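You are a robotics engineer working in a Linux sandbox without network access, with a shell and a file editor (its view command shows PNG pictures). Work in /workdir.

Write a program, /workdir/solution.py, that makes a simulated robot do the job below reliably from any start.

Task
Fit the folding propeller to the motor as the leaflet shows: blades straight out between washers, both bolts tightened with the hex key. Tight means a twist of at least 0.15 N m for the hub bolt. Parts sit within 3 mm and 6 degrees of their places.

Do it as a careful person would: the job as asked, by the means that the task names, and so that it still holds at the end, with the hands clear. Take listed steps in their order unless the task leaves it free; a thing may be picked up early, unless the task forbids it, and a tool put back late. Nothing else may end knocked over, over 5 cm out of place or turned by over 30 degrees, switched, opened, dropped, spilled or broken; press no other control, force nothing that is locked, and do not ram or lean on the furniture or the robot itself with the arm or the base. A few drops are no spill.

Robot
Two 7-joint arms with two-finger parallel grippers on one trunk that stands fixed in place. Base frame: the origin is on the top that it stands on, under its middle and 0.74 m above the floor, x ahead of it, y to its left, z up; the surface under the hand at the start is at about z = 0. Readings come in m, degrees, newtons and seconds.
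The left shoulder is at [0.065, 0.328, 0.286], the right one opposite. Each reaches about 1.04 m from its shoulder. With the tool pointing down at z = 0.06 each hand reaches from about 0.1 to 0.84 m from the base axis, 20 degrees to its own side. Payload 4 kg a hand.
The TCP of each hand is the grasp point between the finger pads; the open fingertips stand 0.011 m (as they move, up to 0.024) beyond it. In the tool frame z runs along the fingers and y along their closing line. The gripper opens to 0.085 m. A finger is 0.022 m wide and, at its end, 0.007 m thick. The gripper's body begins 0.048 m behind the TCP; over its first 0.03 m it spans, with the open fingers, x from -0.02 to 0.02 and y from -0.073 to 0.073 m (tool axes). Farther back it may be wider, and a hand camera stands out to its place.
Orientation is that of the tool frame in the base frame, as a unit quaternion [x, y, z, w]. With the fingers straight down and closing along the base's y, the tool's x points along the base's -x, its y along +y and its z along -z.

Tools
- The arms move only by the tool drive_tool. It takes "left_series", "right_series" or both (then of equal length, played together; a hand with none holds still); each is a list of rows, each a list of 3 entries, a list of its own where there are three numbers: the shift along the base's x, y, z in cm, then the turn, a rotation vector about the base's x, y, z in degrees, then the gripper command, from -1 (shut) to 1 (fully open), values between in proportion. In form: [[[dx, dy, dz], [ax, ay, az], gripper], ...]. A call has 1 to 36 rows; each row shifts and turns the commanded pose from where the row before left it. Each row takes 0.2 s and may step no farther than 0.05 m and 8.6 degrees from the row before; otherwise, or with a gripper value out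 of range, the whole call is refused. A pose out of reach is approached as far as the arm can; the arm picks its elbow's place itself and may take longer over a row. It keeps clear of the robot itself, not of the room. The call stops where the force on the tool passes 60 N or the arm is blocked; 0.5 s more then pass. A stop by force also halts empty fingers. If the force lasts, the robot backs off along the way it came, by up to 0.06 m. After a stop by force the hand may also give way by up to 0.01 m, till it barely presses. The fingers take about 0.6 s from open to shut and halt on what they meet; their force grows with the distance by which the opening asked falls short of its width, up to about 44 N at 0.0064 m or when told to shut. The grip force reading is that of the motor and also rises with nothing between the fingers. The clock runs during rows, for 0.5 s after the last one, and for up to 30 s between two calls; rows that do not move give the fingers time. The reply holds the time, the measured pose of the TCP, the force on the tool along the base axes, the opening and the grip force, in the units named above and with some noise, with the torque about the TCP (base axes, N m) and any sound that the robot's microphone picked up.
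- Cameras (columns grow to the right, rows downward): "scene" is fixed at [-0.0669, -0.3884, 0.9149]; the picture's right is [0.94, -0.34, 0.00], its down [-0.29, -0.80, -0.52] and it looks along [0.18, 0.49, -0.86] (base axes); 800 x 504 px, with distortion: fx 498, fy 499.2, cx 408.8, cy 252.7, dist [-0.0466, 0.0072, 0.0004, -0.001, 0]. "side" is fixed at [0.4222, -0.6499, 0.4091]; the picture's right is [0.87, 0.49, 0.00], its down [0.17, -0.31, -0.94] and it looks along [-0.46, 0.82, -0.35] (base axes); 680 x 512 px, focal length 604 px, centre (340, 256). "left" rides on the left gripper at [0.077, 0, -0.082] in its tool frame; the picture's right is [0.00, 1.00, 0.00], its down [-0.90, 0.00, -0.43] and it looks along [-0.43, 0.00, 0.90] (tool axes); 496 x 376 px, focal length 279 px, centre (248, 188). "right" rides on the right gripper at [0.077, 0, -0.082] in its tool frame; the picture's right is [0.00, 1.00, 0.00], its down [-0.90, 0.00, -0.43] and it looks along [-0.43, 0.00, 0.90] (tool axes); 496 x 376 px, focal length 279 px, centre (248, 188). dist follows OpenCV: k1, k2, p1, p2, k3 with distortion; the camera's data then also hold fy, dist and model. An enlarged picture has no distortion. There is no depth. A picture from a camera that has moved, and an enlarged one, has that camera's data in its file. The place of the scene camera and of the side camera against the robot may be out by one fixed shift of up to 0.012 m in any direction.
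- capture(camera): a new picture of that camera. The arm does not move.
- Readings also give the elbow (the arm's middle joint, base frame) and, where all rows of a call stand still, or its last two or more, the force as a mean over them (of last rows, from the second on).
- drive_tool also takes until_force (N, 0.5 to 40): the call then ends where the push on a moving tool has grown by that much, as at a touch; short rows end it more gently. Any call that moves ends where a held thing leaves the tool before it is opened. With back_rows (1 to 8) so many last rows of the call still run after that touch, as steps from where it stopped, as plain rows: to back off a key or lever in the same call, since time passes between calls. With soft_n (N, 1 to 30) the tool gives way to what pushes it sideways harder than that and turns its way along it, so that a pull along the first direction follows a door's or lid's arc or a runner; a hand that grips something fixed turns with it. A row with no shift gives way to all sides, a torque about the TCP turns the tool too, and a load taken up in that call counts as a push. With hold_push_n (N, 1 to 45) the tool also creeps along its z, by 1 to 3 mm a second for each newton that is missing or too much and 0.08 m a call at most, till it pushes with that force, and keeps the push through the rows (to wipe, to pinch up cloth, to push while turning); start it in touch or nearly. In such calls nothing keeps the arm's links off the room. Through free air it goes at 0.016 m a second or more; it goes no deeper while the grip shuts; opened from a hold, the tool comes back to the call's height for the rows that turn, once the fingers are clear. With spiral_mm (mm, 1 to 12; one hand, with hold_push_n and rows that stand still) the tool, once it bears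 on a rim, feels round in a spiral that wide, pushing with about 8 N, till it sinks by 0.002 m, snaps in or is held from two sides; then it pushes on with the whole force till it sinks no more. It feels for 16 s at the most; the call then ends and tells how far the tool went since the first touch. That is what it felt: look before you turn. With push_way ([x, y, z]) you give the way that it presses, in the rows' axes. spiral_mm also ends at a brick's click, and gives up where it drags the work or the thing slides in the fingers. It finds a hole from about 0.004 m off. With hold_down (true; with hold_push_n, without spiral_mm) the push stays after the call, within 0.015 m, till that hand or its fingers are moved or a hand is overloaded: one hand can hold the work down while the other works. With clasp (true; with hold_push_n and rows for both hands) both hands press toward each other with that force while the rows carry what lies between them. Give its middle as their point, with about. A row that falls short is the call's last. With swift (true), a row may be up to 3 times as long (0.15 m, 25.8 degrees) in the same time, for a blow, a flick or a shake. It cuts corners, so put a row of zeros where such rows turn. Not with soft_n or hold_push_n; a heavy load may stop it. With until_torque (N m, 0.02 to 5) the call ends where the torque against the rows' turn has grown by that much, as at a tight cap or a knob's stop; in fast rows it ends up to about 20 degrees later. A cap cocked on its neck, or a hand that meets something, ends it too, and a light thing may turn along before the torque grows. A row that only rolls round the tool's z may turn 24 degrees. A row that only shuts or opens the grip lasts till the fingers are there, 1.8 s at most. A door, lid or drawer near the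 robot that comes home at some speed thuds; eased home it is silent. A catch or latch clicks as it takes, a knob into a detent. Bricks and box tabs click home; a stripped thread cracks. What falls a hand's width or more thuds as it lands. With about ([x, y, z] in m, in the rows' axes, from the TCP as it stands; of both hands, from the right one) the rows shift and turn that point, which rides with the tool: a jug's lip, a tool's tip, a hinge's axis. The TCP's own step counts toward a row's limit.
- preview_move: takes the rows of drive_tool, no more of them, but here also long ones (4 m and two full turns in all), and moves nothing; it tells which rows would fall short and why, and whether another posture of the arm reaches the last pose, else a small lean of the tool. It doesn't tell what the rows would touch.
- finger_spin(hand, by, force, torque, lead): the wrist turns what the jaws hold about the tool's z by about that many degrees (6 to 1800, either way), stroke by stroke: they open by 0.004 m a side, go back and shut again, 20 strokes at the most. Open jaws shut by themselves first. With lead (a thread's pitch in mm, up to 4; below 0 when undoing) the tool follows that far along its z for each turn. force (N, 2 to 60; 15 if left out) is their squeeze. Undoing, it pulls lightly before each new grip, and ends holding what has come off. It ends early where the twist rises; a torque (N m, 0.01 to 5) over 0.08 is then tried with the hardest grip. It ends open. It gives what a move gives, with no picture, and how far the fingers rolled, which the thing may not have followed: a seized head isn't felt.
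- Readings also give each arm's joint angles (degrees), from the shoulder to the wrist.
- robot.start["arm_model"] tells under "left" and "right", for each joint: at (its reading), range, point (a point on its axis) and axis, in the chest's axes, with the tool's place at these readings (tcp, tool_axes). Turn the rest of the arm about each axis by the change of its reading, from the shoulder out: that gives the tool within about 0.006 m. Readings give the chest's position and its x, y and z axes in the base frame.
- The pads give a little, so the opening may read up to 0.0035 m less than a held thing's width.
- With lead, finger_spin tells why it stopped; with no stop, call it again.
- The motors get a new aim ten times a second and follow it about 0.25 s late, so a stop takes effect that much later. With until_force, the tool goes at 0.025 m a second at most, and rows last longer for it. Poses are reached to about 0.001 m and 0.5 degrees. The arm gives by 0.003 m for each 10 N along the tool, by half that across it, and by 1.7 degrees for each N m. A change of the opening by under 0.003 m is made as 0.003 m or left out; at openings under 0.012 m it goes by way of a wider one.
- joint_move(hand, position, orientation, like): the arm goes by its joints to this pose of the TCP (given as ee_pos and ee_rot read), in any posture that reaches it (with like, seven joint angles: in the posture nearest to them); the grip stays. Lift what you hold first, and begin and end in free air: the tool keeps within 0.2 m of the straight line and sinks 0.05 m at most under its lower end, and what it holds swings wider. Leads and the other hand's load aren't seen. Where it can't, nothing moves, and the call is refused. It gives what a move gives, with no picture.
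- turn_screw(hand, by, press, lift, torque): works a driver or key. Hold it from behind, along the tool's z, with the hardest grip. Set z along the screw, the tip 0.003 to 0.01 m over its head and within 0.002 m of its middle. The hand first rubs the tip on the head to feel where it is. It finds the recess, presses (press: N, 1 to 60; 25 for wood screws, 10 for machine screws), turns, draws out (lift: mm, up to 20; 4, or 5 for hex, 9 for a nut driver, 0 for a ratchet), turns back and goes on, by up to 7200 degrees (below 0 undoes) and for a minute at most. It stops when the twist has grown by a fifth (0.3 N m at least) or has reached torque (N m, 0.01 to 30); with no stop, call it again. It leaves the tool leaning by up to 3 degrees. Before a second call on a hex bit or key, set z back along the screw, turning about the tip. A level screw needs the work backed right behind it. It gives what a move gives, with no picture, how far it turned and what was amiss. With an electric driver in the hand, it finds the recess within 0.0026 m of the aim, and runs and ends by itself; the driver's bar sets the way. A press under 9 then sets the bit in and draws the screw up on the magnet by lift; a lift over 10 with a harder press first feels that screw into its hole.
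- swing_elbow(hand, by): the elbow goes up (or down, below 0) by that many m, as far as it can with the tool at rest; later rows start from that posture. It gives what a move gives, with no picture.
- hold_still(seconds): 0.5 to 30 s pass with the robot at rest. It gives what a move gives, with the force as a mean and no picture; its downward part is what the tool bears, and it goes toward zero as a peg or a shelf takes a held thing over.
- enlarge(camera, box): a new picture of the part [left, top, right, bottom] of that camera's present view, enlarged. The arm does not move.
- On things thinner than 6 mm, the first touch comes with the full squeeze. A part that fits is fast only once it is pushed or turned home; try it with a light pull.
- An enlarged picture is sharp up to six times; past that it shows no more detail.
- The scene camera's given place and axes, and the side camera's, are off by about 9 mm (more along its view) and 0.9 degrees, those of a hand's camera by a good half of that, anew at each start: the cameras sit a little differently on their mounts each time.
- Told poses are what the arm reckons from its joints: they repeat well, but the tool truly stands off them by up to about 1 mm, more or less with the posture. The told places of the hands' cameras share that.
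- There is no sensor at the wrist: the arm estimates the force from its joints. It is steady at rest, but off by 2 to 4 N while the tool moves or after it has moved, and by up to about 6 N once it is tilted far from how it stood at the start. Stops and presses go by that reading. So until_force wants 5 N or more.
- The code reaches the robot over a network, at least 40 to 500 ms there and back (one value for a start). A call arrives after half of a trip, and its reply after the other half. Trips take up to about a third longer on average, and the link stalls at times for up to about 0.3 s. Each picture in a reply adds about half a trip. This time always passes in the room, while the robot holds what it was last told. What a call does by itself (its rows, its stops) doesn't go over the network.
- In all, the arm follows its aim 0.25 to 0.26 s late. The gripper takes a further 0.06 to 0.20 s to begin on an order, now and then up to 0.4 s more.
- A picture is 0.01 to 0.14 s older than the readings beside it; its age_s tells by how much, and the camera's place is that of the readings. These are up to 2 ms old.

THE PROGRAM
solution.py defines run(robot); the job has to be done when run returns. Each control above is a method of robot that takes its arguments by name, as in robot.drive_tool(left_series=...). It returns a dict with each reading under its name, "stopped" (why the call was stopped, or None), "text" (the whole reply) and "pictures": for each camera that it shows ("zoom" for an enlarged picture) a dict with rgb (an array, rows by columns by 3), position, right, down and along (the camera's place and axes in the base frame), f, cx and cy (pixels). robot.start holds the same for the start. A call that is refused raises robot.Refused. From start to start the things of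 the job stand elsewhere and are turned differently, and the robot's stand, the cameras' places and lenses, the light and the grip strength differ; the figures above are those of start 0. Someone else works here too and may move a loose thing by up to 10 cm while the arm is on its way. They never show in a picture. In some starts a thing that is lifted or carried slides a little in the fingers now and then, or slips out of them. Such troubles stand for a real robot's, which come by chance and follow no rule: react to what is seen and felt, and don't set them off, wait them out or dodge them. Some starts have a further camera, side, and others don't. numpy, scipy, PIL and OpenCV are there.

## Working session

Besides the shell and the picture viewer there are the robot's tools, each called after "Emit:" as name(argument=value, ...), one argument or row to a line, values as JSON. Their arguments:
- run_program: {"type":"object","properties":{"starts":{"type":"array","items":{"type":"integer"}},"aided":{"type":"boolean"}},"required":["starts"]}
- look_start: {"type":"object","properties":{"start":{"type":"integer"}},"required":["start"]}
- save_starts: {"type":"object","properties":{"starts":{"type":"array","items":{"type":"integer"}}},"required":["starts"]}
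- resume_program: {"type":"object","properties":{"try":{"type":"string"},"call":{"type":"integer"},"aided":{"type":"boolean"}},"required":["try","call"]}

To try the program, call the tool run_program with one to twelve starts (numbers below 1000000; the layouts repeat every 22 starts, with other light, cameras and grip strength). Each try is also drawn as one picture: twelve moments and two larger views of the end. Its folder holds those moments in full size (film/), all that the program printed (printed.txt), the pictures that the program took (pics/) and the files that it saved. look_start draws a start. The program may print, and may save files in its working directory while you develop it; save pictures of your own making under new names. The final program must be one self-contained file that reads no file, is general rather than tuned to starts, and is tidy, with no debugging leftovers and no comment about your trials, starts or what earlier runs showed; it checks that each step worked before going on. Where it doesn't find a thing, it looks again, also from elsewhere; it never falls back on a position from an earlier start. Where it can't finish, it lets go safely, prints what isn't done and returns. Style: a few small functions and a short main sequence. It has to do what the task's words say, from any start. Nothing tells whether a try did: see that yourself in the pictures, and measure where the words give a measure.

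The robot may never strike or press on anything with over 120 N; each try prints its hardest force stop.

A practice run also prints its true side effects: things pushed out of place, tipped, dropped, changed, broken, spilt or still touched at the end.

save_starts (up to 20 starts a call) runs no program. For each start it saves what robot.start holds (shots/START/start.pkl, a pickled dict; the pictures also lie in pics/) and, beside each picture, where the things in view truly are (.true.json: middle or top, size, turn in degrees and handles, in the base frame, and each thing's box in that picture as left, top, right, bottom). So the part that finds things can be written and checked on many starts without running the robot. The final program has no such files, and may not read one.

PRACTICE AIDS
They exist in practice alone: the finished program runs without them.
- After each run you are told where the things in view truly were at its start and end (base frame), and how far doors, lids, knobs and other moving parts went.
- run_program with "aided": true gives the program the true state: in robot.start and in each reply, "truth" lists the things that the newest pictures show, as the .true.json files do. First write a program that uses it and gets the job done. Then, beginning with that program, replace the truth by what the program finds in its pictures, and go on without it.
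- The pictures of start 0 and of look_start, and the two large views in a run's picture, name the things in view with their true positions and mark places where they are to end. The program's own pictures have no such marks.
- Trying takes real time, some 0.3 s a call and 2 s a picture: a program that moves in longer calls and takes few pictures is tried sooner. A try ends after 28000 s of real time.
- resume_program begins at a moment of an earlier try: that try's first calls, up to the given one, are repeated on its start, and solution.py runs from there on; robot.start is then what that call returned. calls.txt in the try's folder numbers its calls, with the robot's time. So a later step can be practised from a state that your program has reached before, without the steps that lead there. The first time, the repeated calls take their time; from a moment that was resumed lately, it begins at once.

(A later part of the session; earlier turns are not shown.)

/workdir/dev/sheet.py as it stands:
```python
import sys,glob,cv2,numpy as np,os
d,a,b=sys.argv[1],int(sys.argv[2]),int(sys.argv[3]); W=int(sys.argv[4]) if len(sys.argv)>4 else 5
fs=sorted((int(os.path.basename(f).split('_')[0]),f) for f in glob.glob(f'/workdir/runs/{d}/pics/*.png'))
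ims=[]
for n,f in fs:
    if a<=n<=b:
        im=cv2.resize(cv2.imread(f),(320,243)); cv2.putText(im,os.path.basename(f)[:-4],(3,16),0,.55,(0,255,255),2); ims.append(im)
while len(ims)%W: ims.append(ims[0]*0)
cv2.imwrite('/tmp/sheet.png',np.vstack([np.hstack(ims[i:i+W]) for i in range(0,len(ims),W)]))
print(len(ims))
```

```bash
cd /workdir; for s in 162 163 164 165 166 167 168 169 170 171; do echo "== $s: $(ls runs/083_start$s/pics/ | grep -E '_(left|right).png' | sort -n | sed 's/.png//' | tr '\n' ' ')"; done; ls runs/083_start163; head -5 runs/083_start163/calls.txt; cat dev/src/i_key.py
```

```text
== 162: 000_left 000_right 003_left 008_right 023_left 030_left 041_right 048_right 059_left 063_left 066_left 074_left 084_right 100_right 
== 163: 000_left 000_right 003_left 008_right 026_left 033_left 044_right 051_right 110_left 225_left 267_left 286_left 328_left 
== 164: 000_left 000_right 003_left 011_right 023_left 030_left 042_right 049_right 104_left 
== 165: 000_left 000_right 003_left 008_right 023_left 030_left 040_right 047_right 164_right 166_right 
== 166: 000_left 000_right 003_left 008_right 024_left 031_left 043_right 050_right 
== 167: 000_left 000_right 003_left 008_right 022_left 029_left 040_right 047_right 080_left 105_left 120_left 147_left 165_left 229_right 231_right 233_right 404_left 446_left 468_left 497_left 597_right 711_right 729_right 742_right 764_left 777_left 791_left 804_left 818_left 831_left 851_left 864_left 877_left 891_left 909_right 939_right 959_left 974_left 988_left 1011_left 1036_left 1055_right 1067_right 1084_left 1098_left 1111_left 1135_left 1158_right 1176_left 1203_left 
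== 168: 000_left 000_right 004_left 008_right 020_left 027_left 038_right 047_right 
== 169: 000_left 000_right 003_left 008_right 020_left 027_left 038_right 045_right 
== 170: 000_left 000_right 004_left 008_right 022_left 029_left 040_right 048_right 244_left 246_left 248_left 
== 171: 000_left 000_right 003_left 008_right 021_left 029_left 040_right 047_right 103_left 134_left 165_left 199_right 221_right 240_right 259_right 276_right 304_left 320_left 505_right 517_right 552_right 593_right 595_right 644_right 724_right 726_right 
calls.txt
film
film.png
pics
printed.txt
solution.py
1 1.3 s drive_tool
2 4.2 s drive_tool
3 4.5 s capture
4 5.8 s drive_tool
5 7.1 s hold_still
# ---------------------------------------------------------------- key work

HEAD_HIGH = BOLT_LONG - SHANK
PLAY = 8.0          # how far the key turns from the middle of the hexagon before it drives
TWIST = 0.45        # N m; three times what is asked, since the arm reads a twist only roughly

Sweep = namedtuple("Sweep", "merit angle pose posture")     # pose: the key's at the start of a stroke


def widest_sweep(space, bolt, stop):
    """The widest clockwise stroke that the hand can make with the key on a bolt's head, or None."""
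    keys = [at(*bolt.pose[:3, 3]) @ at(z=BOLT_LONG - SOCKET - 4, yaw=-yaw) for yaw in ROUND]
    tools = [T @ inv(stop.grasp.in_hand) for T in keys]
    free = [bool(postures_for(space, [T], stop.grasp.width)) for T in tools]
    for angle in (180, 120, 60):
        sweeps = []
        for first in range(len(ROUND)):
            run = np.arange(first, first + angle // 15 + 2) % len(ROUND)
            poses = [at(z=RISE / 2) @ tools[first]] + [tools[i] for i in (*run[::2], run[-1])]
            for merit, posture in postures_for(space, poses, stop.grasp.width) if all(free[i] for i in run) else ():
                if merit > -7 - space.room.setbacks:
                    sweeps.append(Sweep(merit - effort(posture, stop.posture) - 900 / angle, angle, keys[first], posture))
        if sweeps:
            return finest(sweeps)
    return None


def plan_key(room, bolts):
    """A stop at which to take the key, and the sweep for each of the bolts (None where there is none)."""
    key, plans = room.the(KEY), []
    for arm, grip in product(room.arms, grasps(KEY, key.pose, key.pose)):
        space = Space(room, arm, without=key)
        if stop := finest(stops_at(space, KEY, key.pose, grip)):
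            sweeps = [widest_sweep(space, bolt, stop) for bolt in bolts]
            if any(sweeps):
                plans.append((stop.merit + sum(sweep.merit if sweep else -100 for sweep in sweeps), stop, sweeps))
    if not plans:
        raise Trouble("neither arm can work the key")
    return finest(plans)[1:]


def turn_key(arm, axis, *marks, **options):
    """Takes the key through marks of yaw and height about an upright axis. Tells whether it was stopped."""
    now = inv(axis) @ arm.aim @ arm.in_hand
    z, yaw, tools = now[2, 3], marks[0][0] + (heading(now[:, 0]) - marks[0][0] + 160) % 360 - 160, [arm.aim]
    for next_yaw, next_z in marks:
        count = int(max(abs(next_yaw - yaw) / 8, abs(next_z - z) / 4)) + 1
        tools += [axis @ at(0, 0, *mark) @ inv(arm.in_hand) for mark in np.linspace((z, yaw), (next_z, next_yaw), count + 1)[1:]]
        yaw, z = next_yaw, next_z
    return bool(arm.drive([step_between(a, b) for a, b in zip(tools, tools[1:])], **options))


def touch(arm, place, start, depth):
    """Lowers the key's tip at a place, from the height start, till it touches. Gives the height that it comes to."""
    arm.bring(place @ at(z=start))
    feel_down(arm, depth)
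    return arm.held[2, 3]


def bears_twist(arm, axis, idle):
    """Turns on by small steps, and tells whether the bolt comes to hold against the whole twist."""
    yaw, z = heading((inv(axis) @ arm.held)[:, 0]), arm.held[2, 3]
    for turned in range(3, 25, 3):
        turn_key(arm, axis, (yaw - turned, z))
        twist = abs(arm.moment[2] - idle)
        if twist > TWIST:
            break
    turn_key(arm, axis, (yaw + PLAY / 2, z))
    return twist > TWIST


def find_head(room, arm, bolt, sweep):
    """Finds a bolt by eye and by touch. Gives its axis, and the heights of the plate and of its head."""
    plate = room.the(PLATE)
    seat, floor = seat_on(plate, sweep.pose), plate.pose[2, 3] + PLATE_THICK
    travel(room, arm, sweep.posture)
    line_up(room, arm, plate, at(z=14) @ seat)
    axis, above = plate.pose @ seat, floor + 20
    inward, axis[2, 3] = (plate.pose - axis)[:2, 3] / POST, 0
    short = floor - touch(arm, at(*20 * inward) @ axis, above, 28)
    sight = (arm.held - arm.tool @ arm.mount)[:3, 3]        # the tip was seen along this line, and is now felt on it
    arm.in_hand = inv(arm.tool) @ at(*sight * short / sight[2]) @ arm.held
    arm.rise_to(arm.tool[2, 3] + 20)
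    top = touch(arm, at(*4.5 * inward) @ axis, above, 15)
    arm.rise_to(arm.tool[2, 3] + above - top)
    arm.bring(axis @ at(7, 0, above))
    guess = axis @ at(z=max(top, floor + HEAD_HIGH))
    head = match(arm.zoom(guess[:3, 3], 18), HEAD, [guess], 7, (2, 2, 0.05, 0.01, 0.01, 0.01), arm.part.solids())
    if head.quality < 0.6:
        raise Lost(bolt)
    return at(*(head.pose - axis)[:2, 3]) @ axis, floor, top


def tighten(arm, bolt, angle, axis, floor, top):
    """Drives one bolt home stroke by stroke, and notes whether it has come to be firm and tight.

    The bolt's axis is known better than the key's tip, so each time the tip finds the socket its place in the hand is set right.
    """
    lowest, misses, in_hand = floor + HEAD_HIGH - SOCKET, 0, arm.in_hand
    for _ in range(80):
        arm.in_hand = in_hand @ at(*PECKS[misses])
        z, idle = touch(arm, axis, top + 2, SOCKET + 5), arm.moment[2]
        if not max(lowest, top - SOCKET) - 2 < z < top + 1.5 or misses == 16:
            return      # the key is beside the head, or has slid in the fingers
        if top - z > 0.6:
            inside, off_axis = top - z > 3, (inv(axis) @ arm.held)[:2, 3]
            if turn_key(arm, axis, (-angle - PLAY, z + 0.3 if inside else z - 2.2), until_torque=TWIST):
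                bolt.firm = bears_twist(arm, axis, idle)
                bolt.tight = bolt.firm and arm.held[2, 3] < lowest + 1.5
                return
            if not inside:
                feel_down(arm, 4)
                z = arm.held[2, 3]
            turn_key(arm, axis, (-angle, z + 0.3), (-angle, top + 3), (0, top + 3))
            if top - z > 3:
                top, in_hand, misses = z + SOCKET - angle / 360 * PITCH, arm.in_hand @ at(*-off_axis / 2), -1
        else:
            arm.bring(axis @ at(z=top + 3))
        misses += 1


def key_round(room, step):
    """Takes the key and tightens those of the loose bolts that it can. It goes back then, or once it has slid in the fingers."""
    key, loose = room.the(KEY), [bolt for bolt in room.every(BOLT) if not bolt.tight]
    stop, sweeps = plan_key(room, loose)
    arm, home = stop.arm, pick(room, key, stop)
    try:
        for bolt, sweep in zip(loose, sweeps):
            for _ in range(3 if sweep else 0):
                if bolt.tight or abs((inv(stop.grasp.in_hand) @ arm.in_hand)[2, 3]) > 3:
                    break
                try:
                    axis, floor, top = find_head(room, arm, bolt, sweep)
                    bolt.tight = bolt.firm and abs(top - floor - HEAD_HIGH) < 0.8
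                    if not bolt.tight and top > floor + HEAD_HIGH - 2:
                        tighten(arm, bolt, sweep.angle, axis, floor, top)
                finally:
                    arm.rise_to((at(z=RISE / 2) @ sweep.pose @ inv(stop.grasp.in_hand))[2, 3])
    finally:
        if arm.part:
            set_down(room, home)
            check_seat(room, key, step)
```

```bash
cd /workdir; python3 dev/sheet.py 083_start163 75 345 10; cp /tmp/sheet.png /tmp/s163.png; python3 dev/sheet.py 083_start162 50 135 10; cp /tmp/sheet.png /tmp/s162.png; python3 dev/sheet.py 083_start164 75 135 8; cp /tmp/sheet.png /tmp/a.png;  python3 dev/sheet.py 083_start165 150 185 8; cp /tmp/sheet.png /tmp/b.png; python3 dev/sheet.py 083_start170 225 265 8; cp /tmp/sheet.png /tmp/c.png; python3 - <<'E'
import cv2,numpy as np
cv2.imwrite('/tmp/abc.png',np.vstack([np.vstack([cv2.imread(f'/tmp/{n}.png'),np.full((20,2560,3),255,np.uint8)]) for n in 'abc']))
E
```

```text
50
50
16
8
16
```

View /tmp/s163.png

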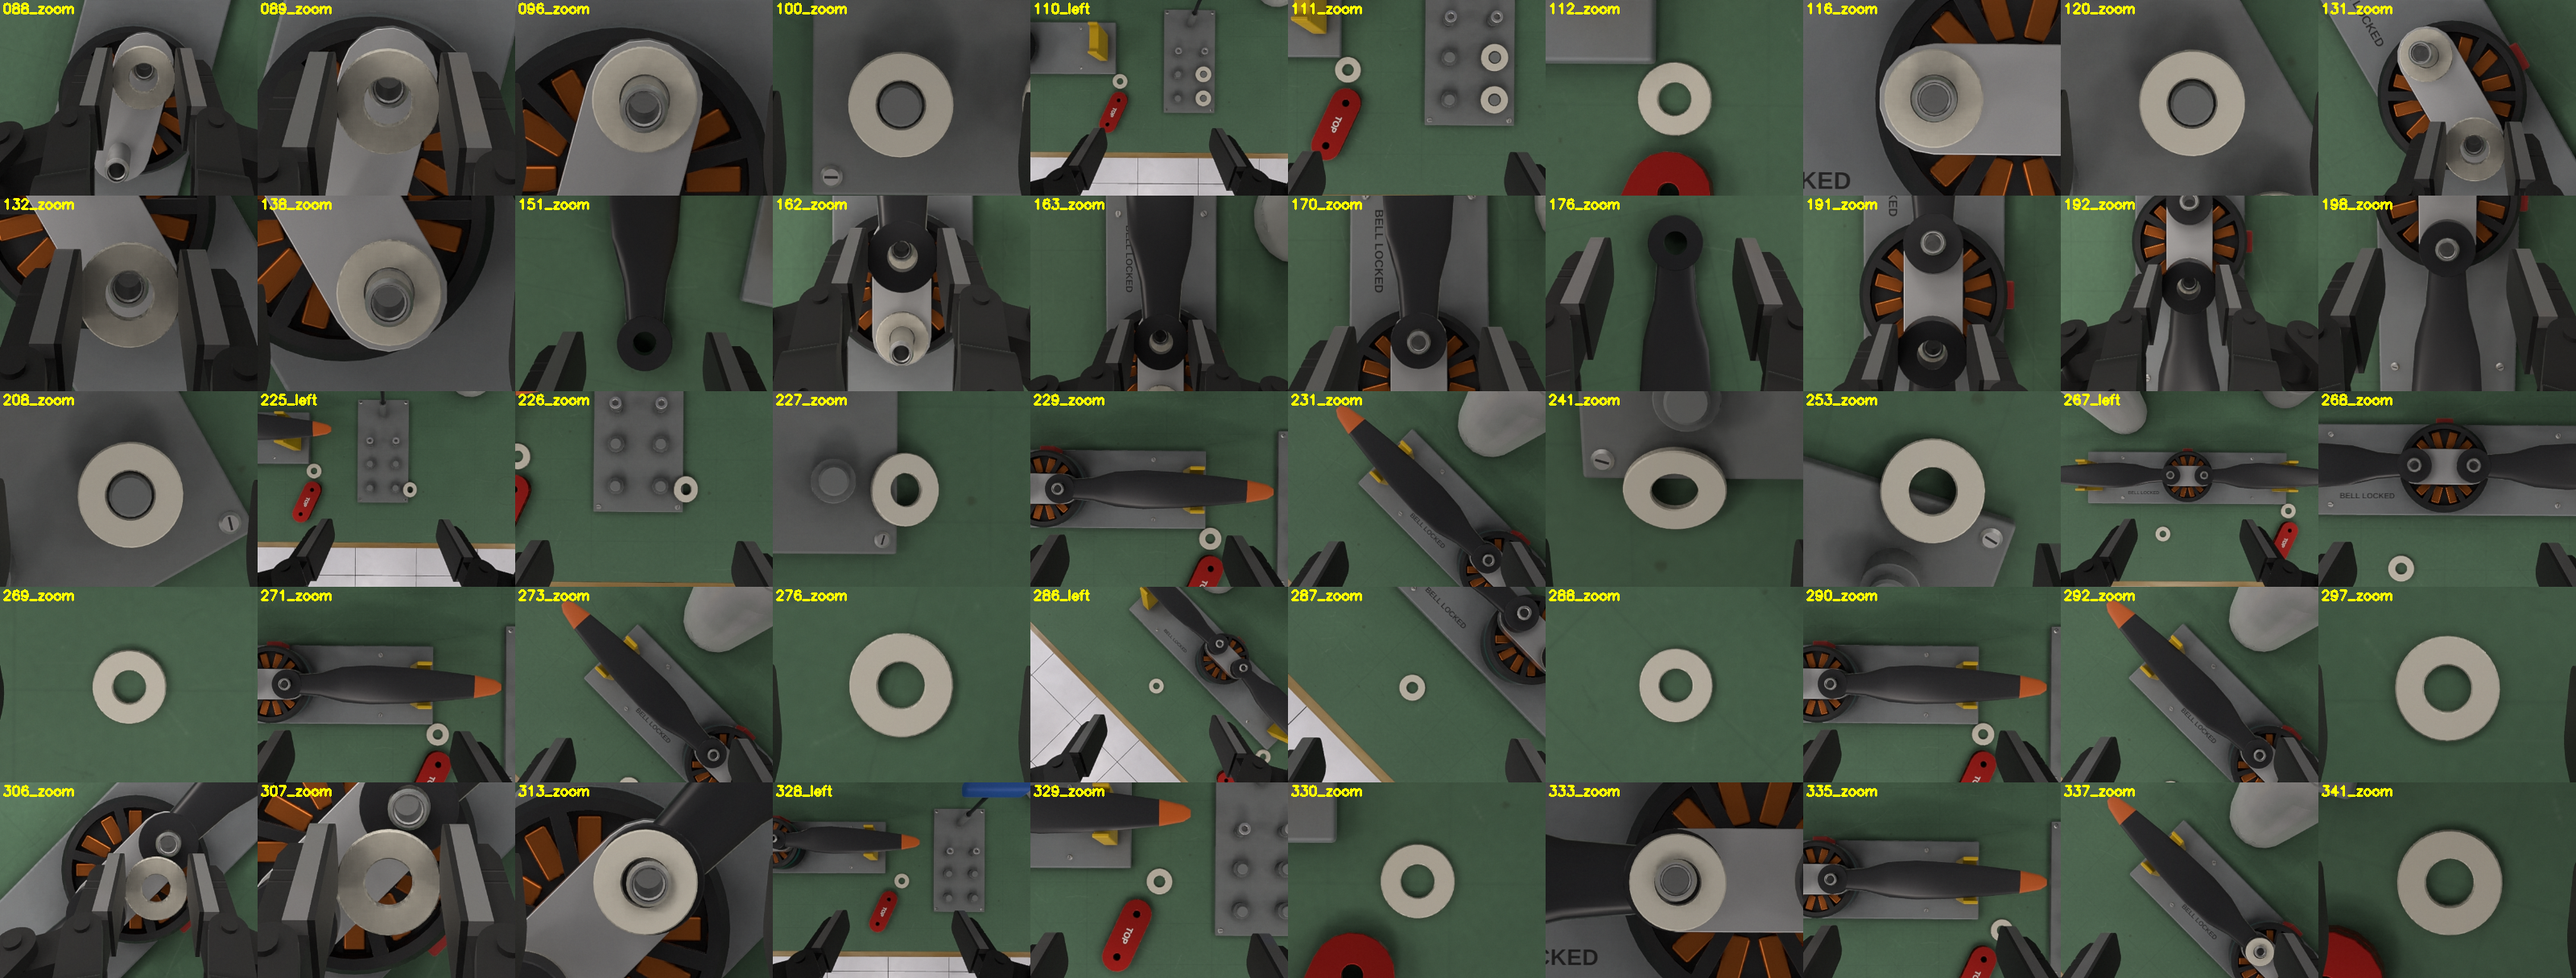

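View /tmp/s162.png

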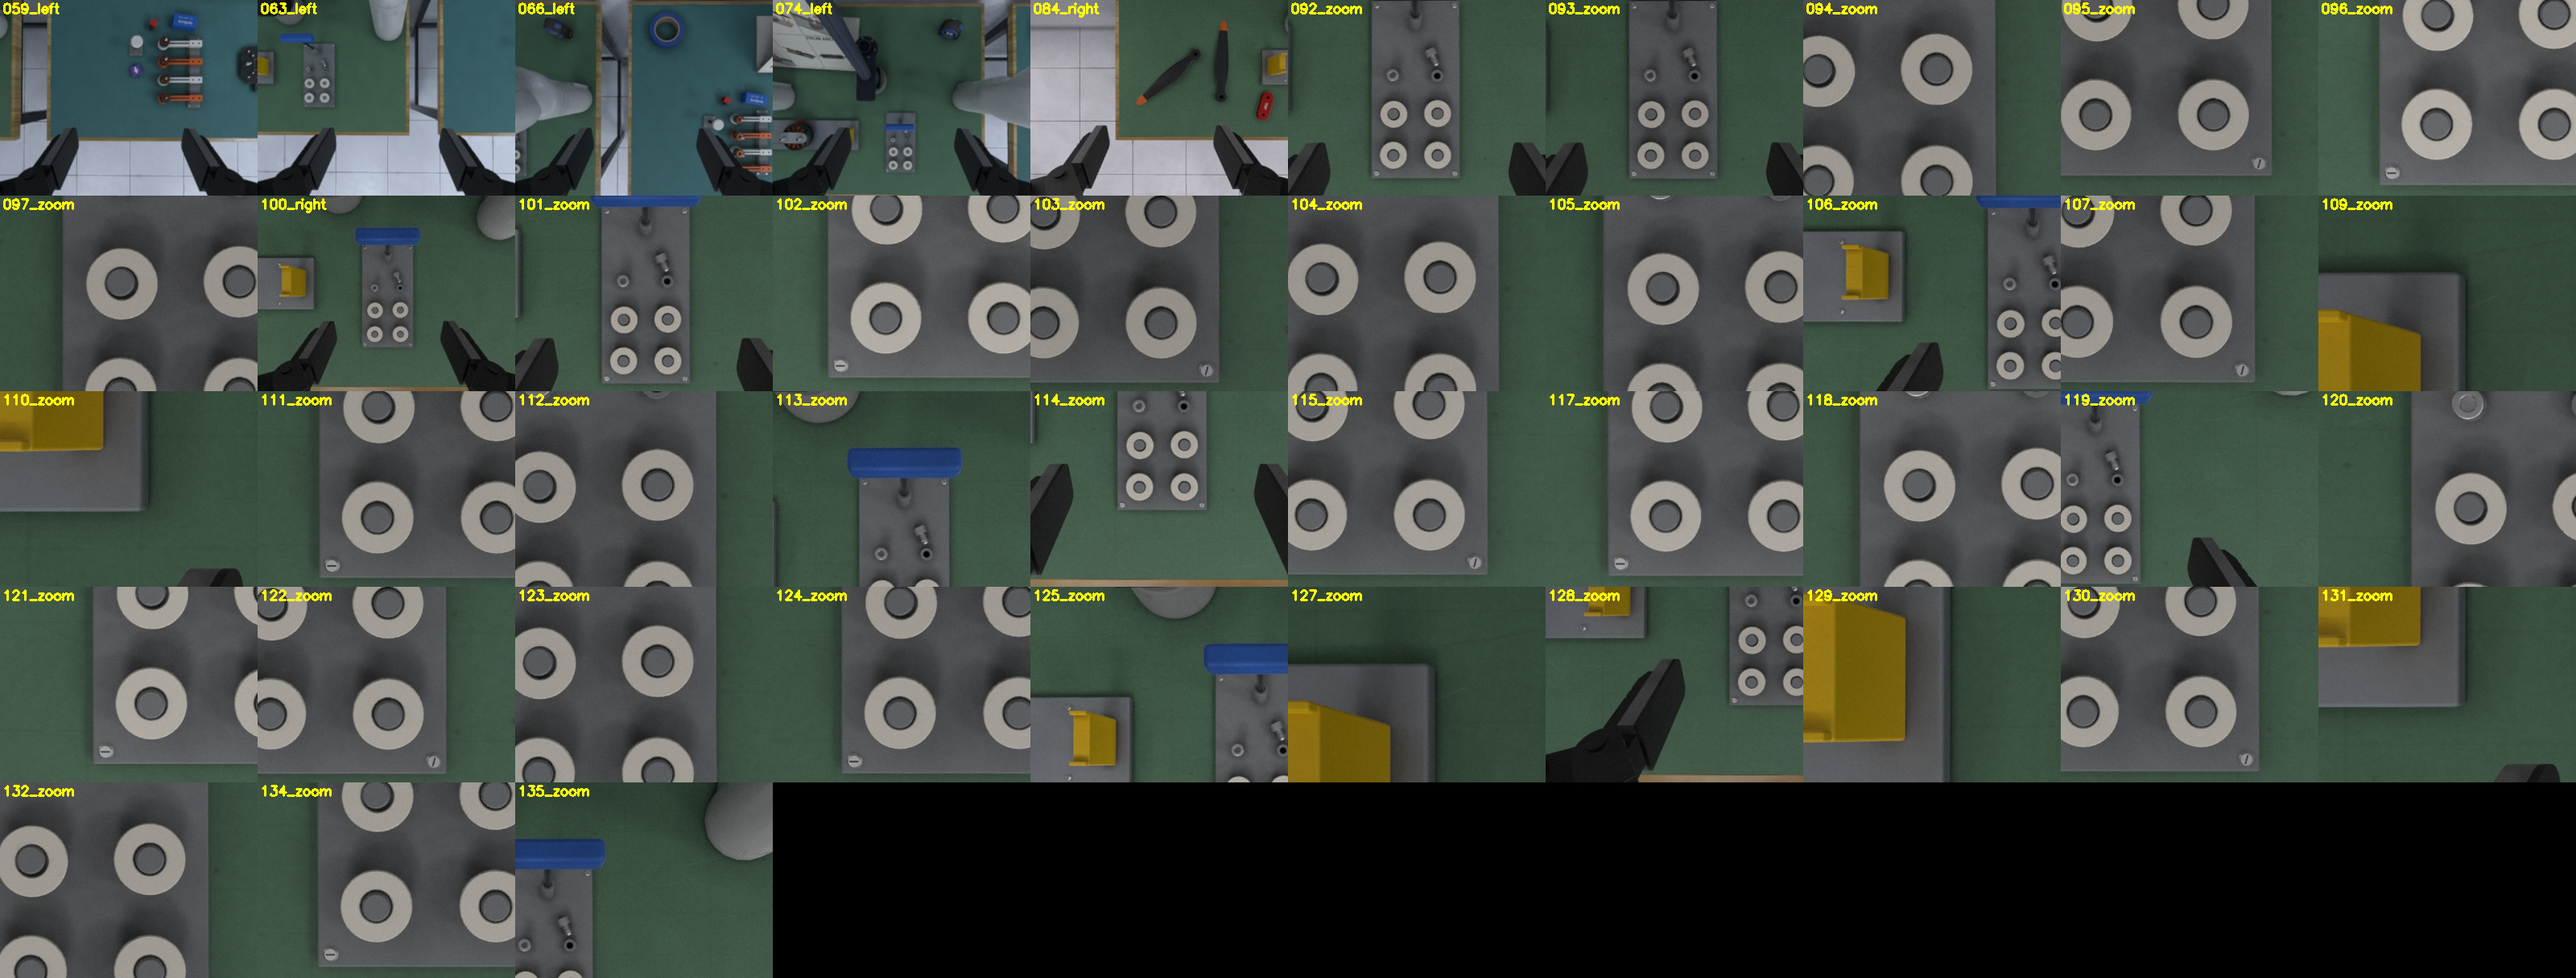

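View /tmp/abc.png

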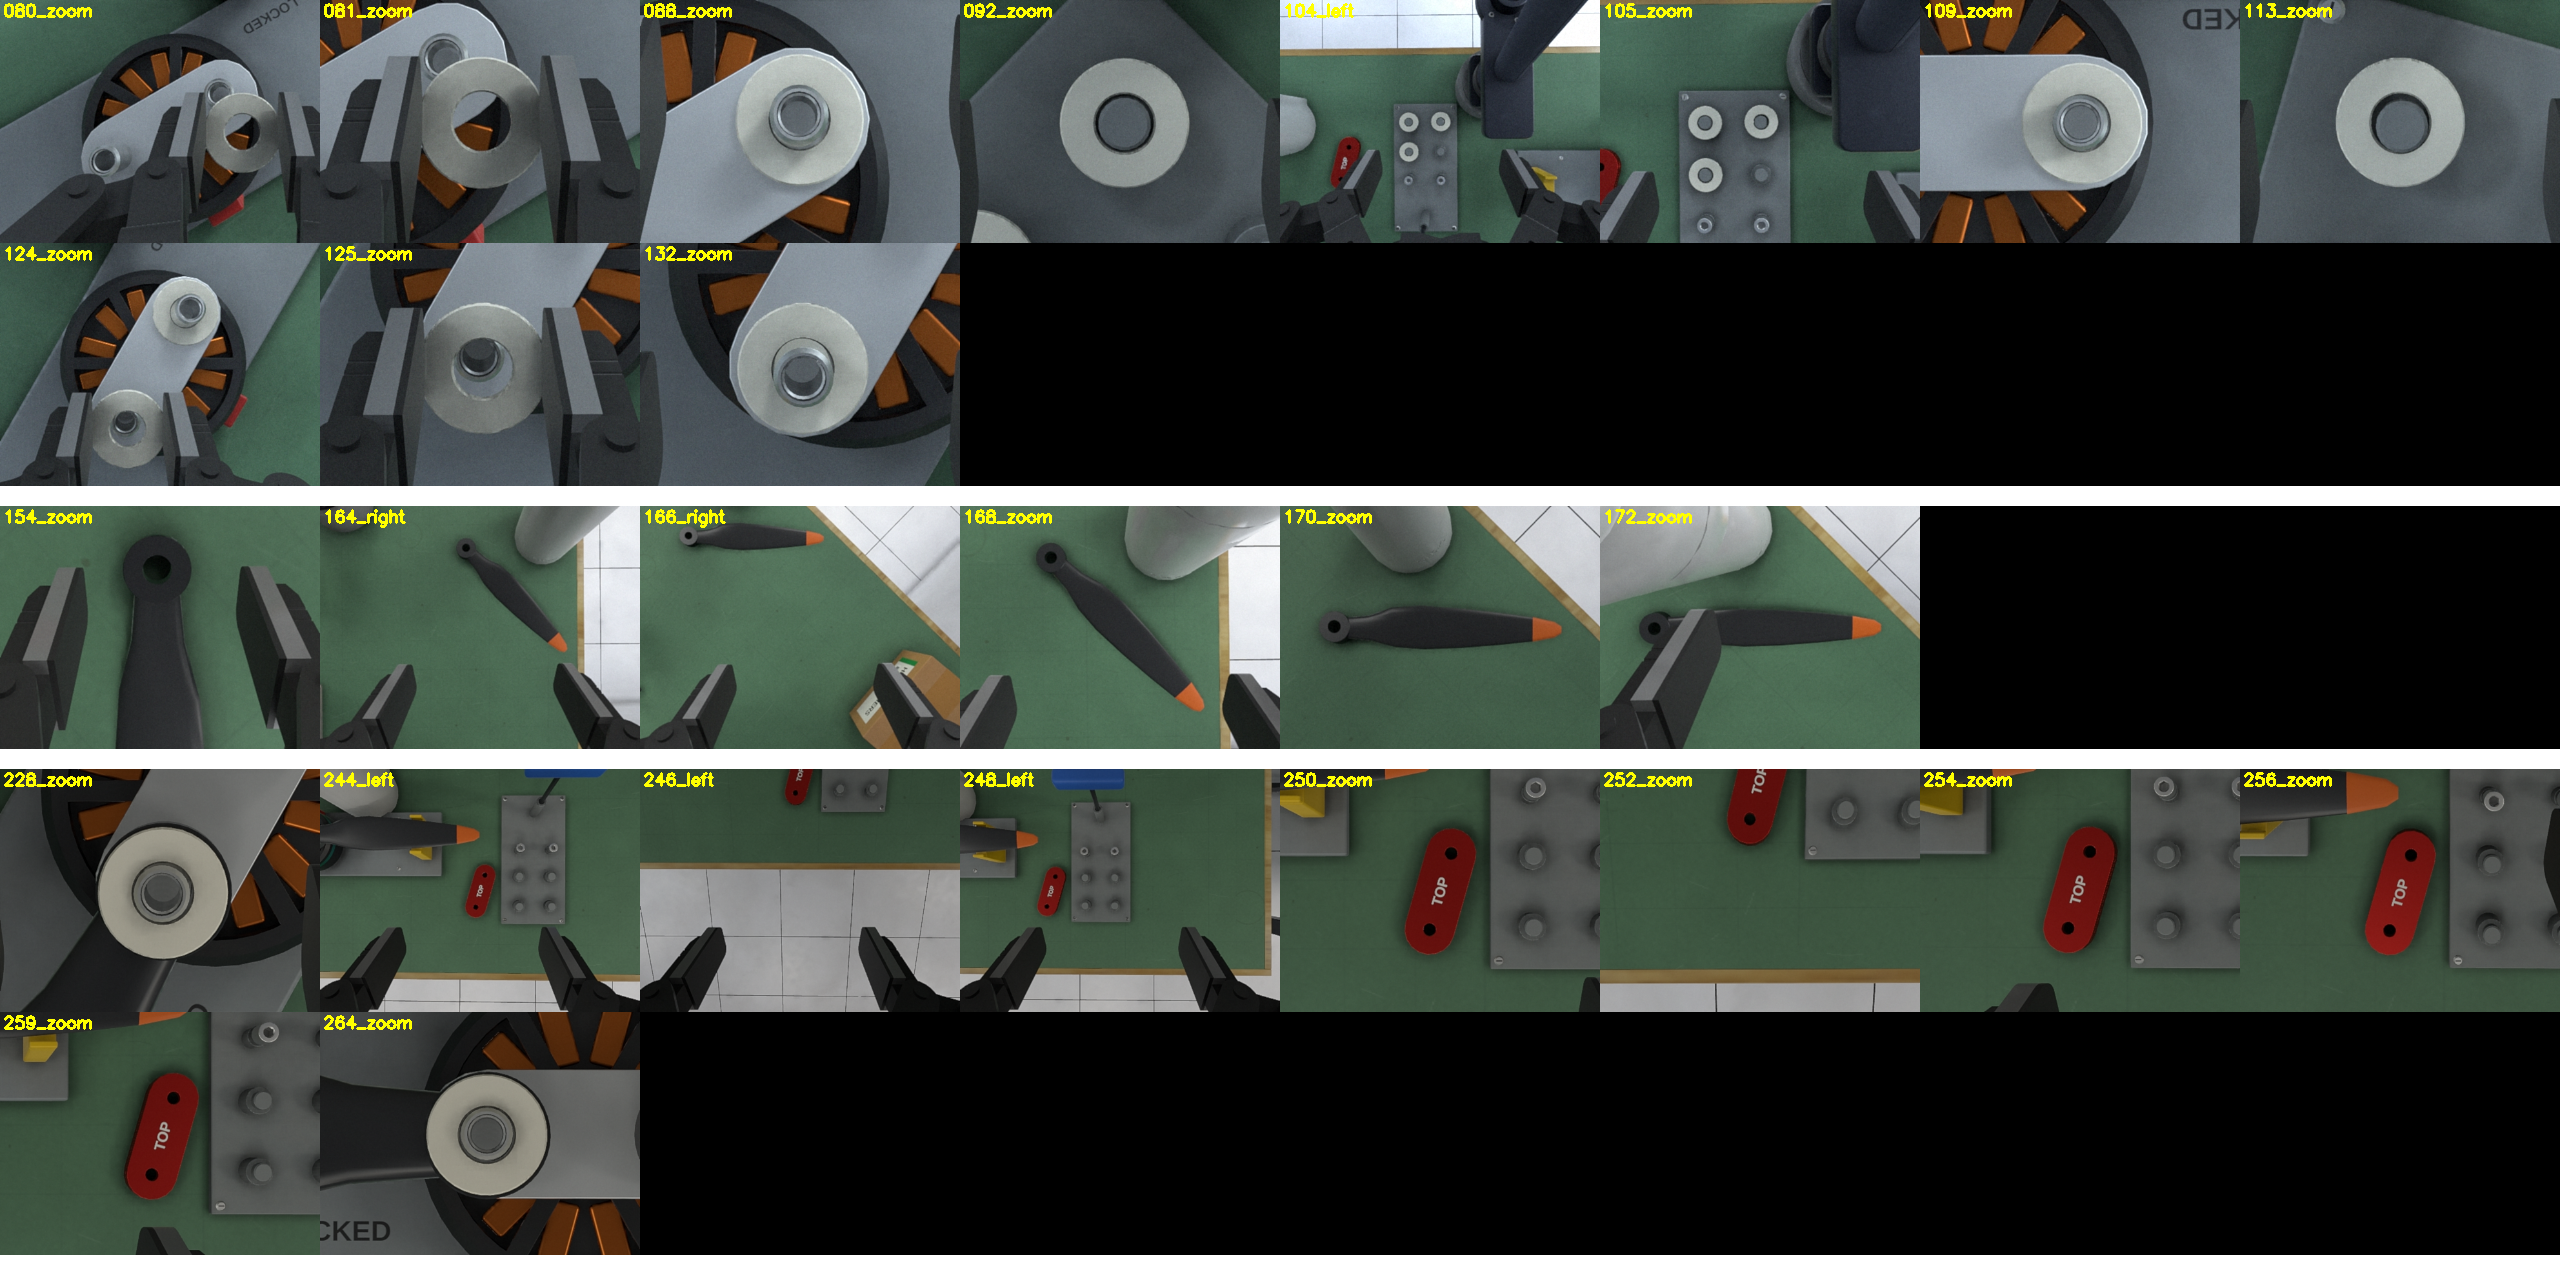

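```bash
cd /workdir; python3 - <<'E'
import glob,os,cv2,numpy as np
for d,rng,out in (('083_start171',(90,800),'/tmp/s171.png'),('083_start167',(70,520),'/tmp/s167.png')):
    fs=sorted((int(os.path.basename(f).split('_')[0]),f) for f in glob.glob(f'runs/{d}/pics/*.png'))
    keep=[]
    for i,(n,f) in enumerate(fs):
        if rng[0]<=n<=rng[1] and 'zoom' not in f:
            for j in (i-1,i):
                if fs[j] not in keep: keep.append(fs[j])
    ims=[]
    for n,f in keep:
        im=cv2.resize(cv2.imread(f),(320,243)); cv2.putText(im,os.path.basename(f)[:-4],(3,16),0,.55,(0,255,255),2); ims.append(im)
    W=6
    while len(ims)%W: ims.append(ims[0]*0)
    cv2.imwrite(out,np.vstack([np.hstack(ims[i:i+W]) for i in range(0,len(ims),W)]))
E
cmp solution.py runs/083_start171/solution.py && echo same; grep -nE "open\(|truth|pickle|dbg|import " solution.py | head -20; grep -niE "#.*(start [0-9]|trial|earlier run|debug)" solution.py
```

```text
same
6:from collections import namedtuple
7:from contextlib import suppress
8:from functools import cached_property
9:from itertools import accumulate, islice, product, takewhile
11:import cv2
12:import numpy as np
13:from numpy.linalg import inv, norm
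14:from scipy.spatial import ConvexHull
15:from scipy.spatial.distance import cdist
16:from scipy.spatial.transform import Rotation
823:    def lies_open(self, thing):
1503:    known = [thing for other in (WASHER, BOLT, LEAFLET) for thing in room.every(other) if room.lies_open(thing)]
2058:        for part in [thing for thing in room.things if thing.step == step.number and room.lies_open(thing)]:
```

View /tmp/s171.png

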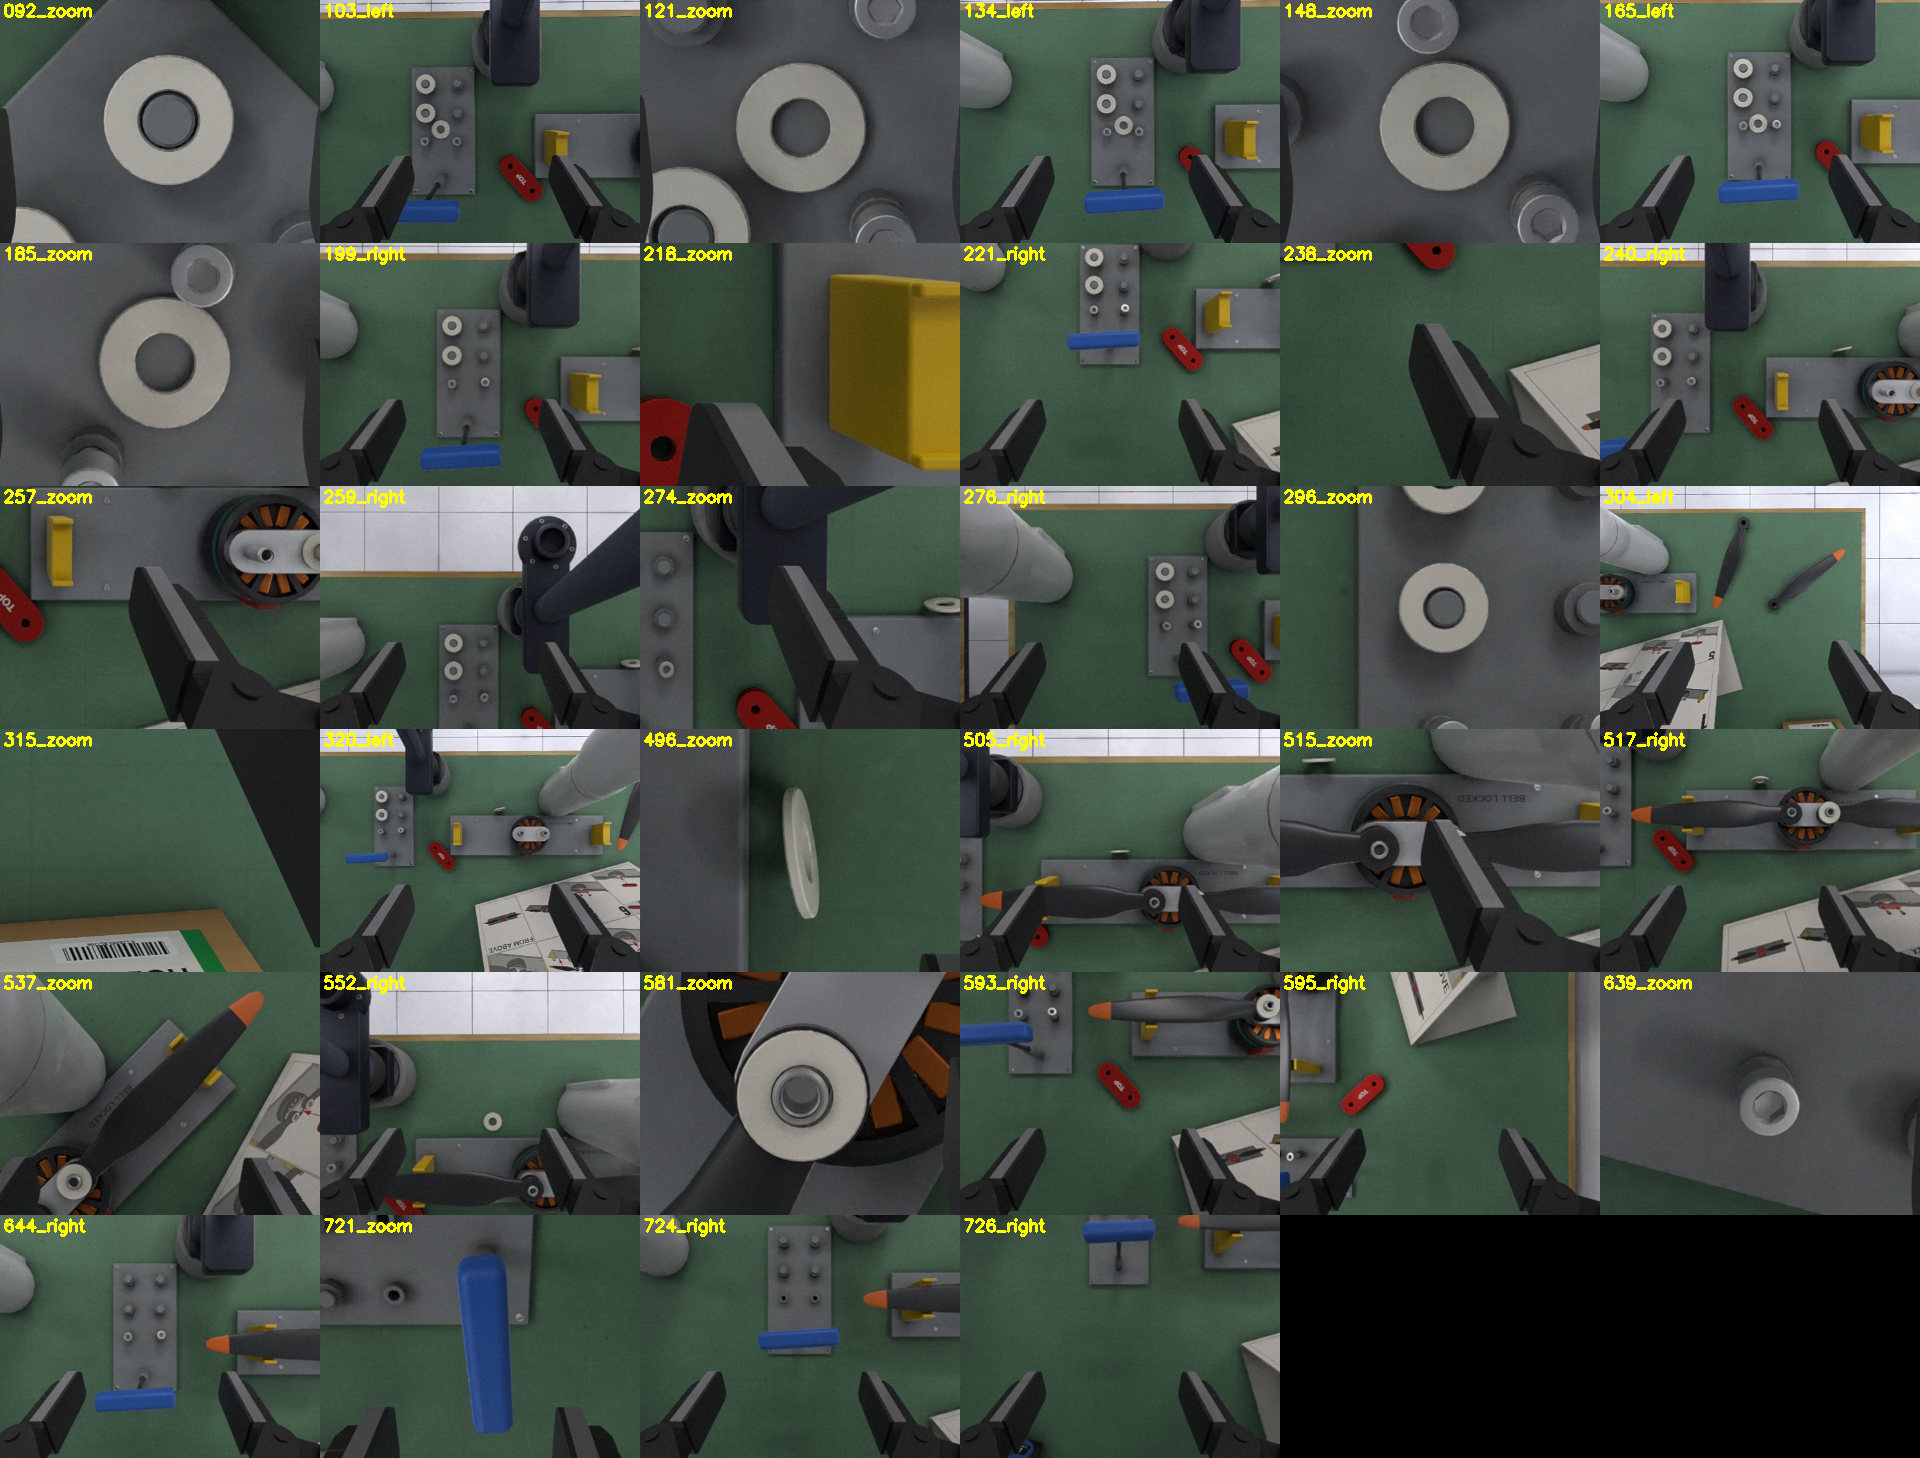

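View /tmp/s167.png

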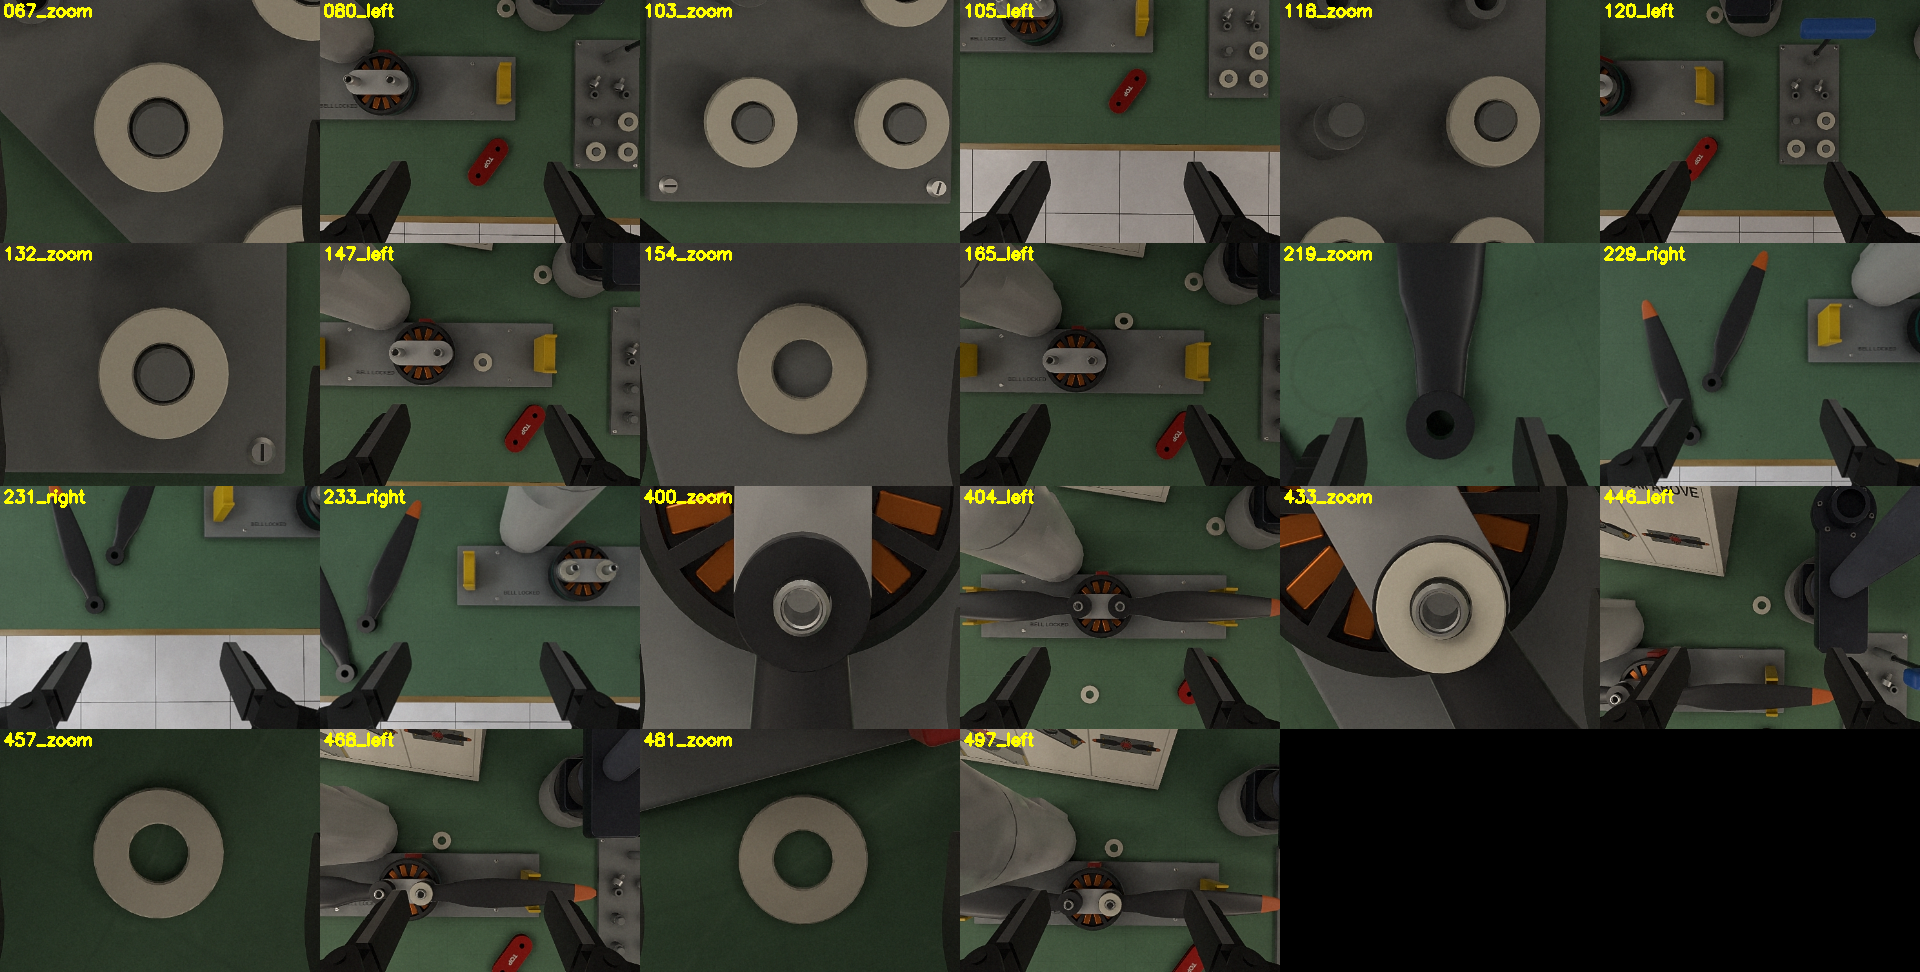

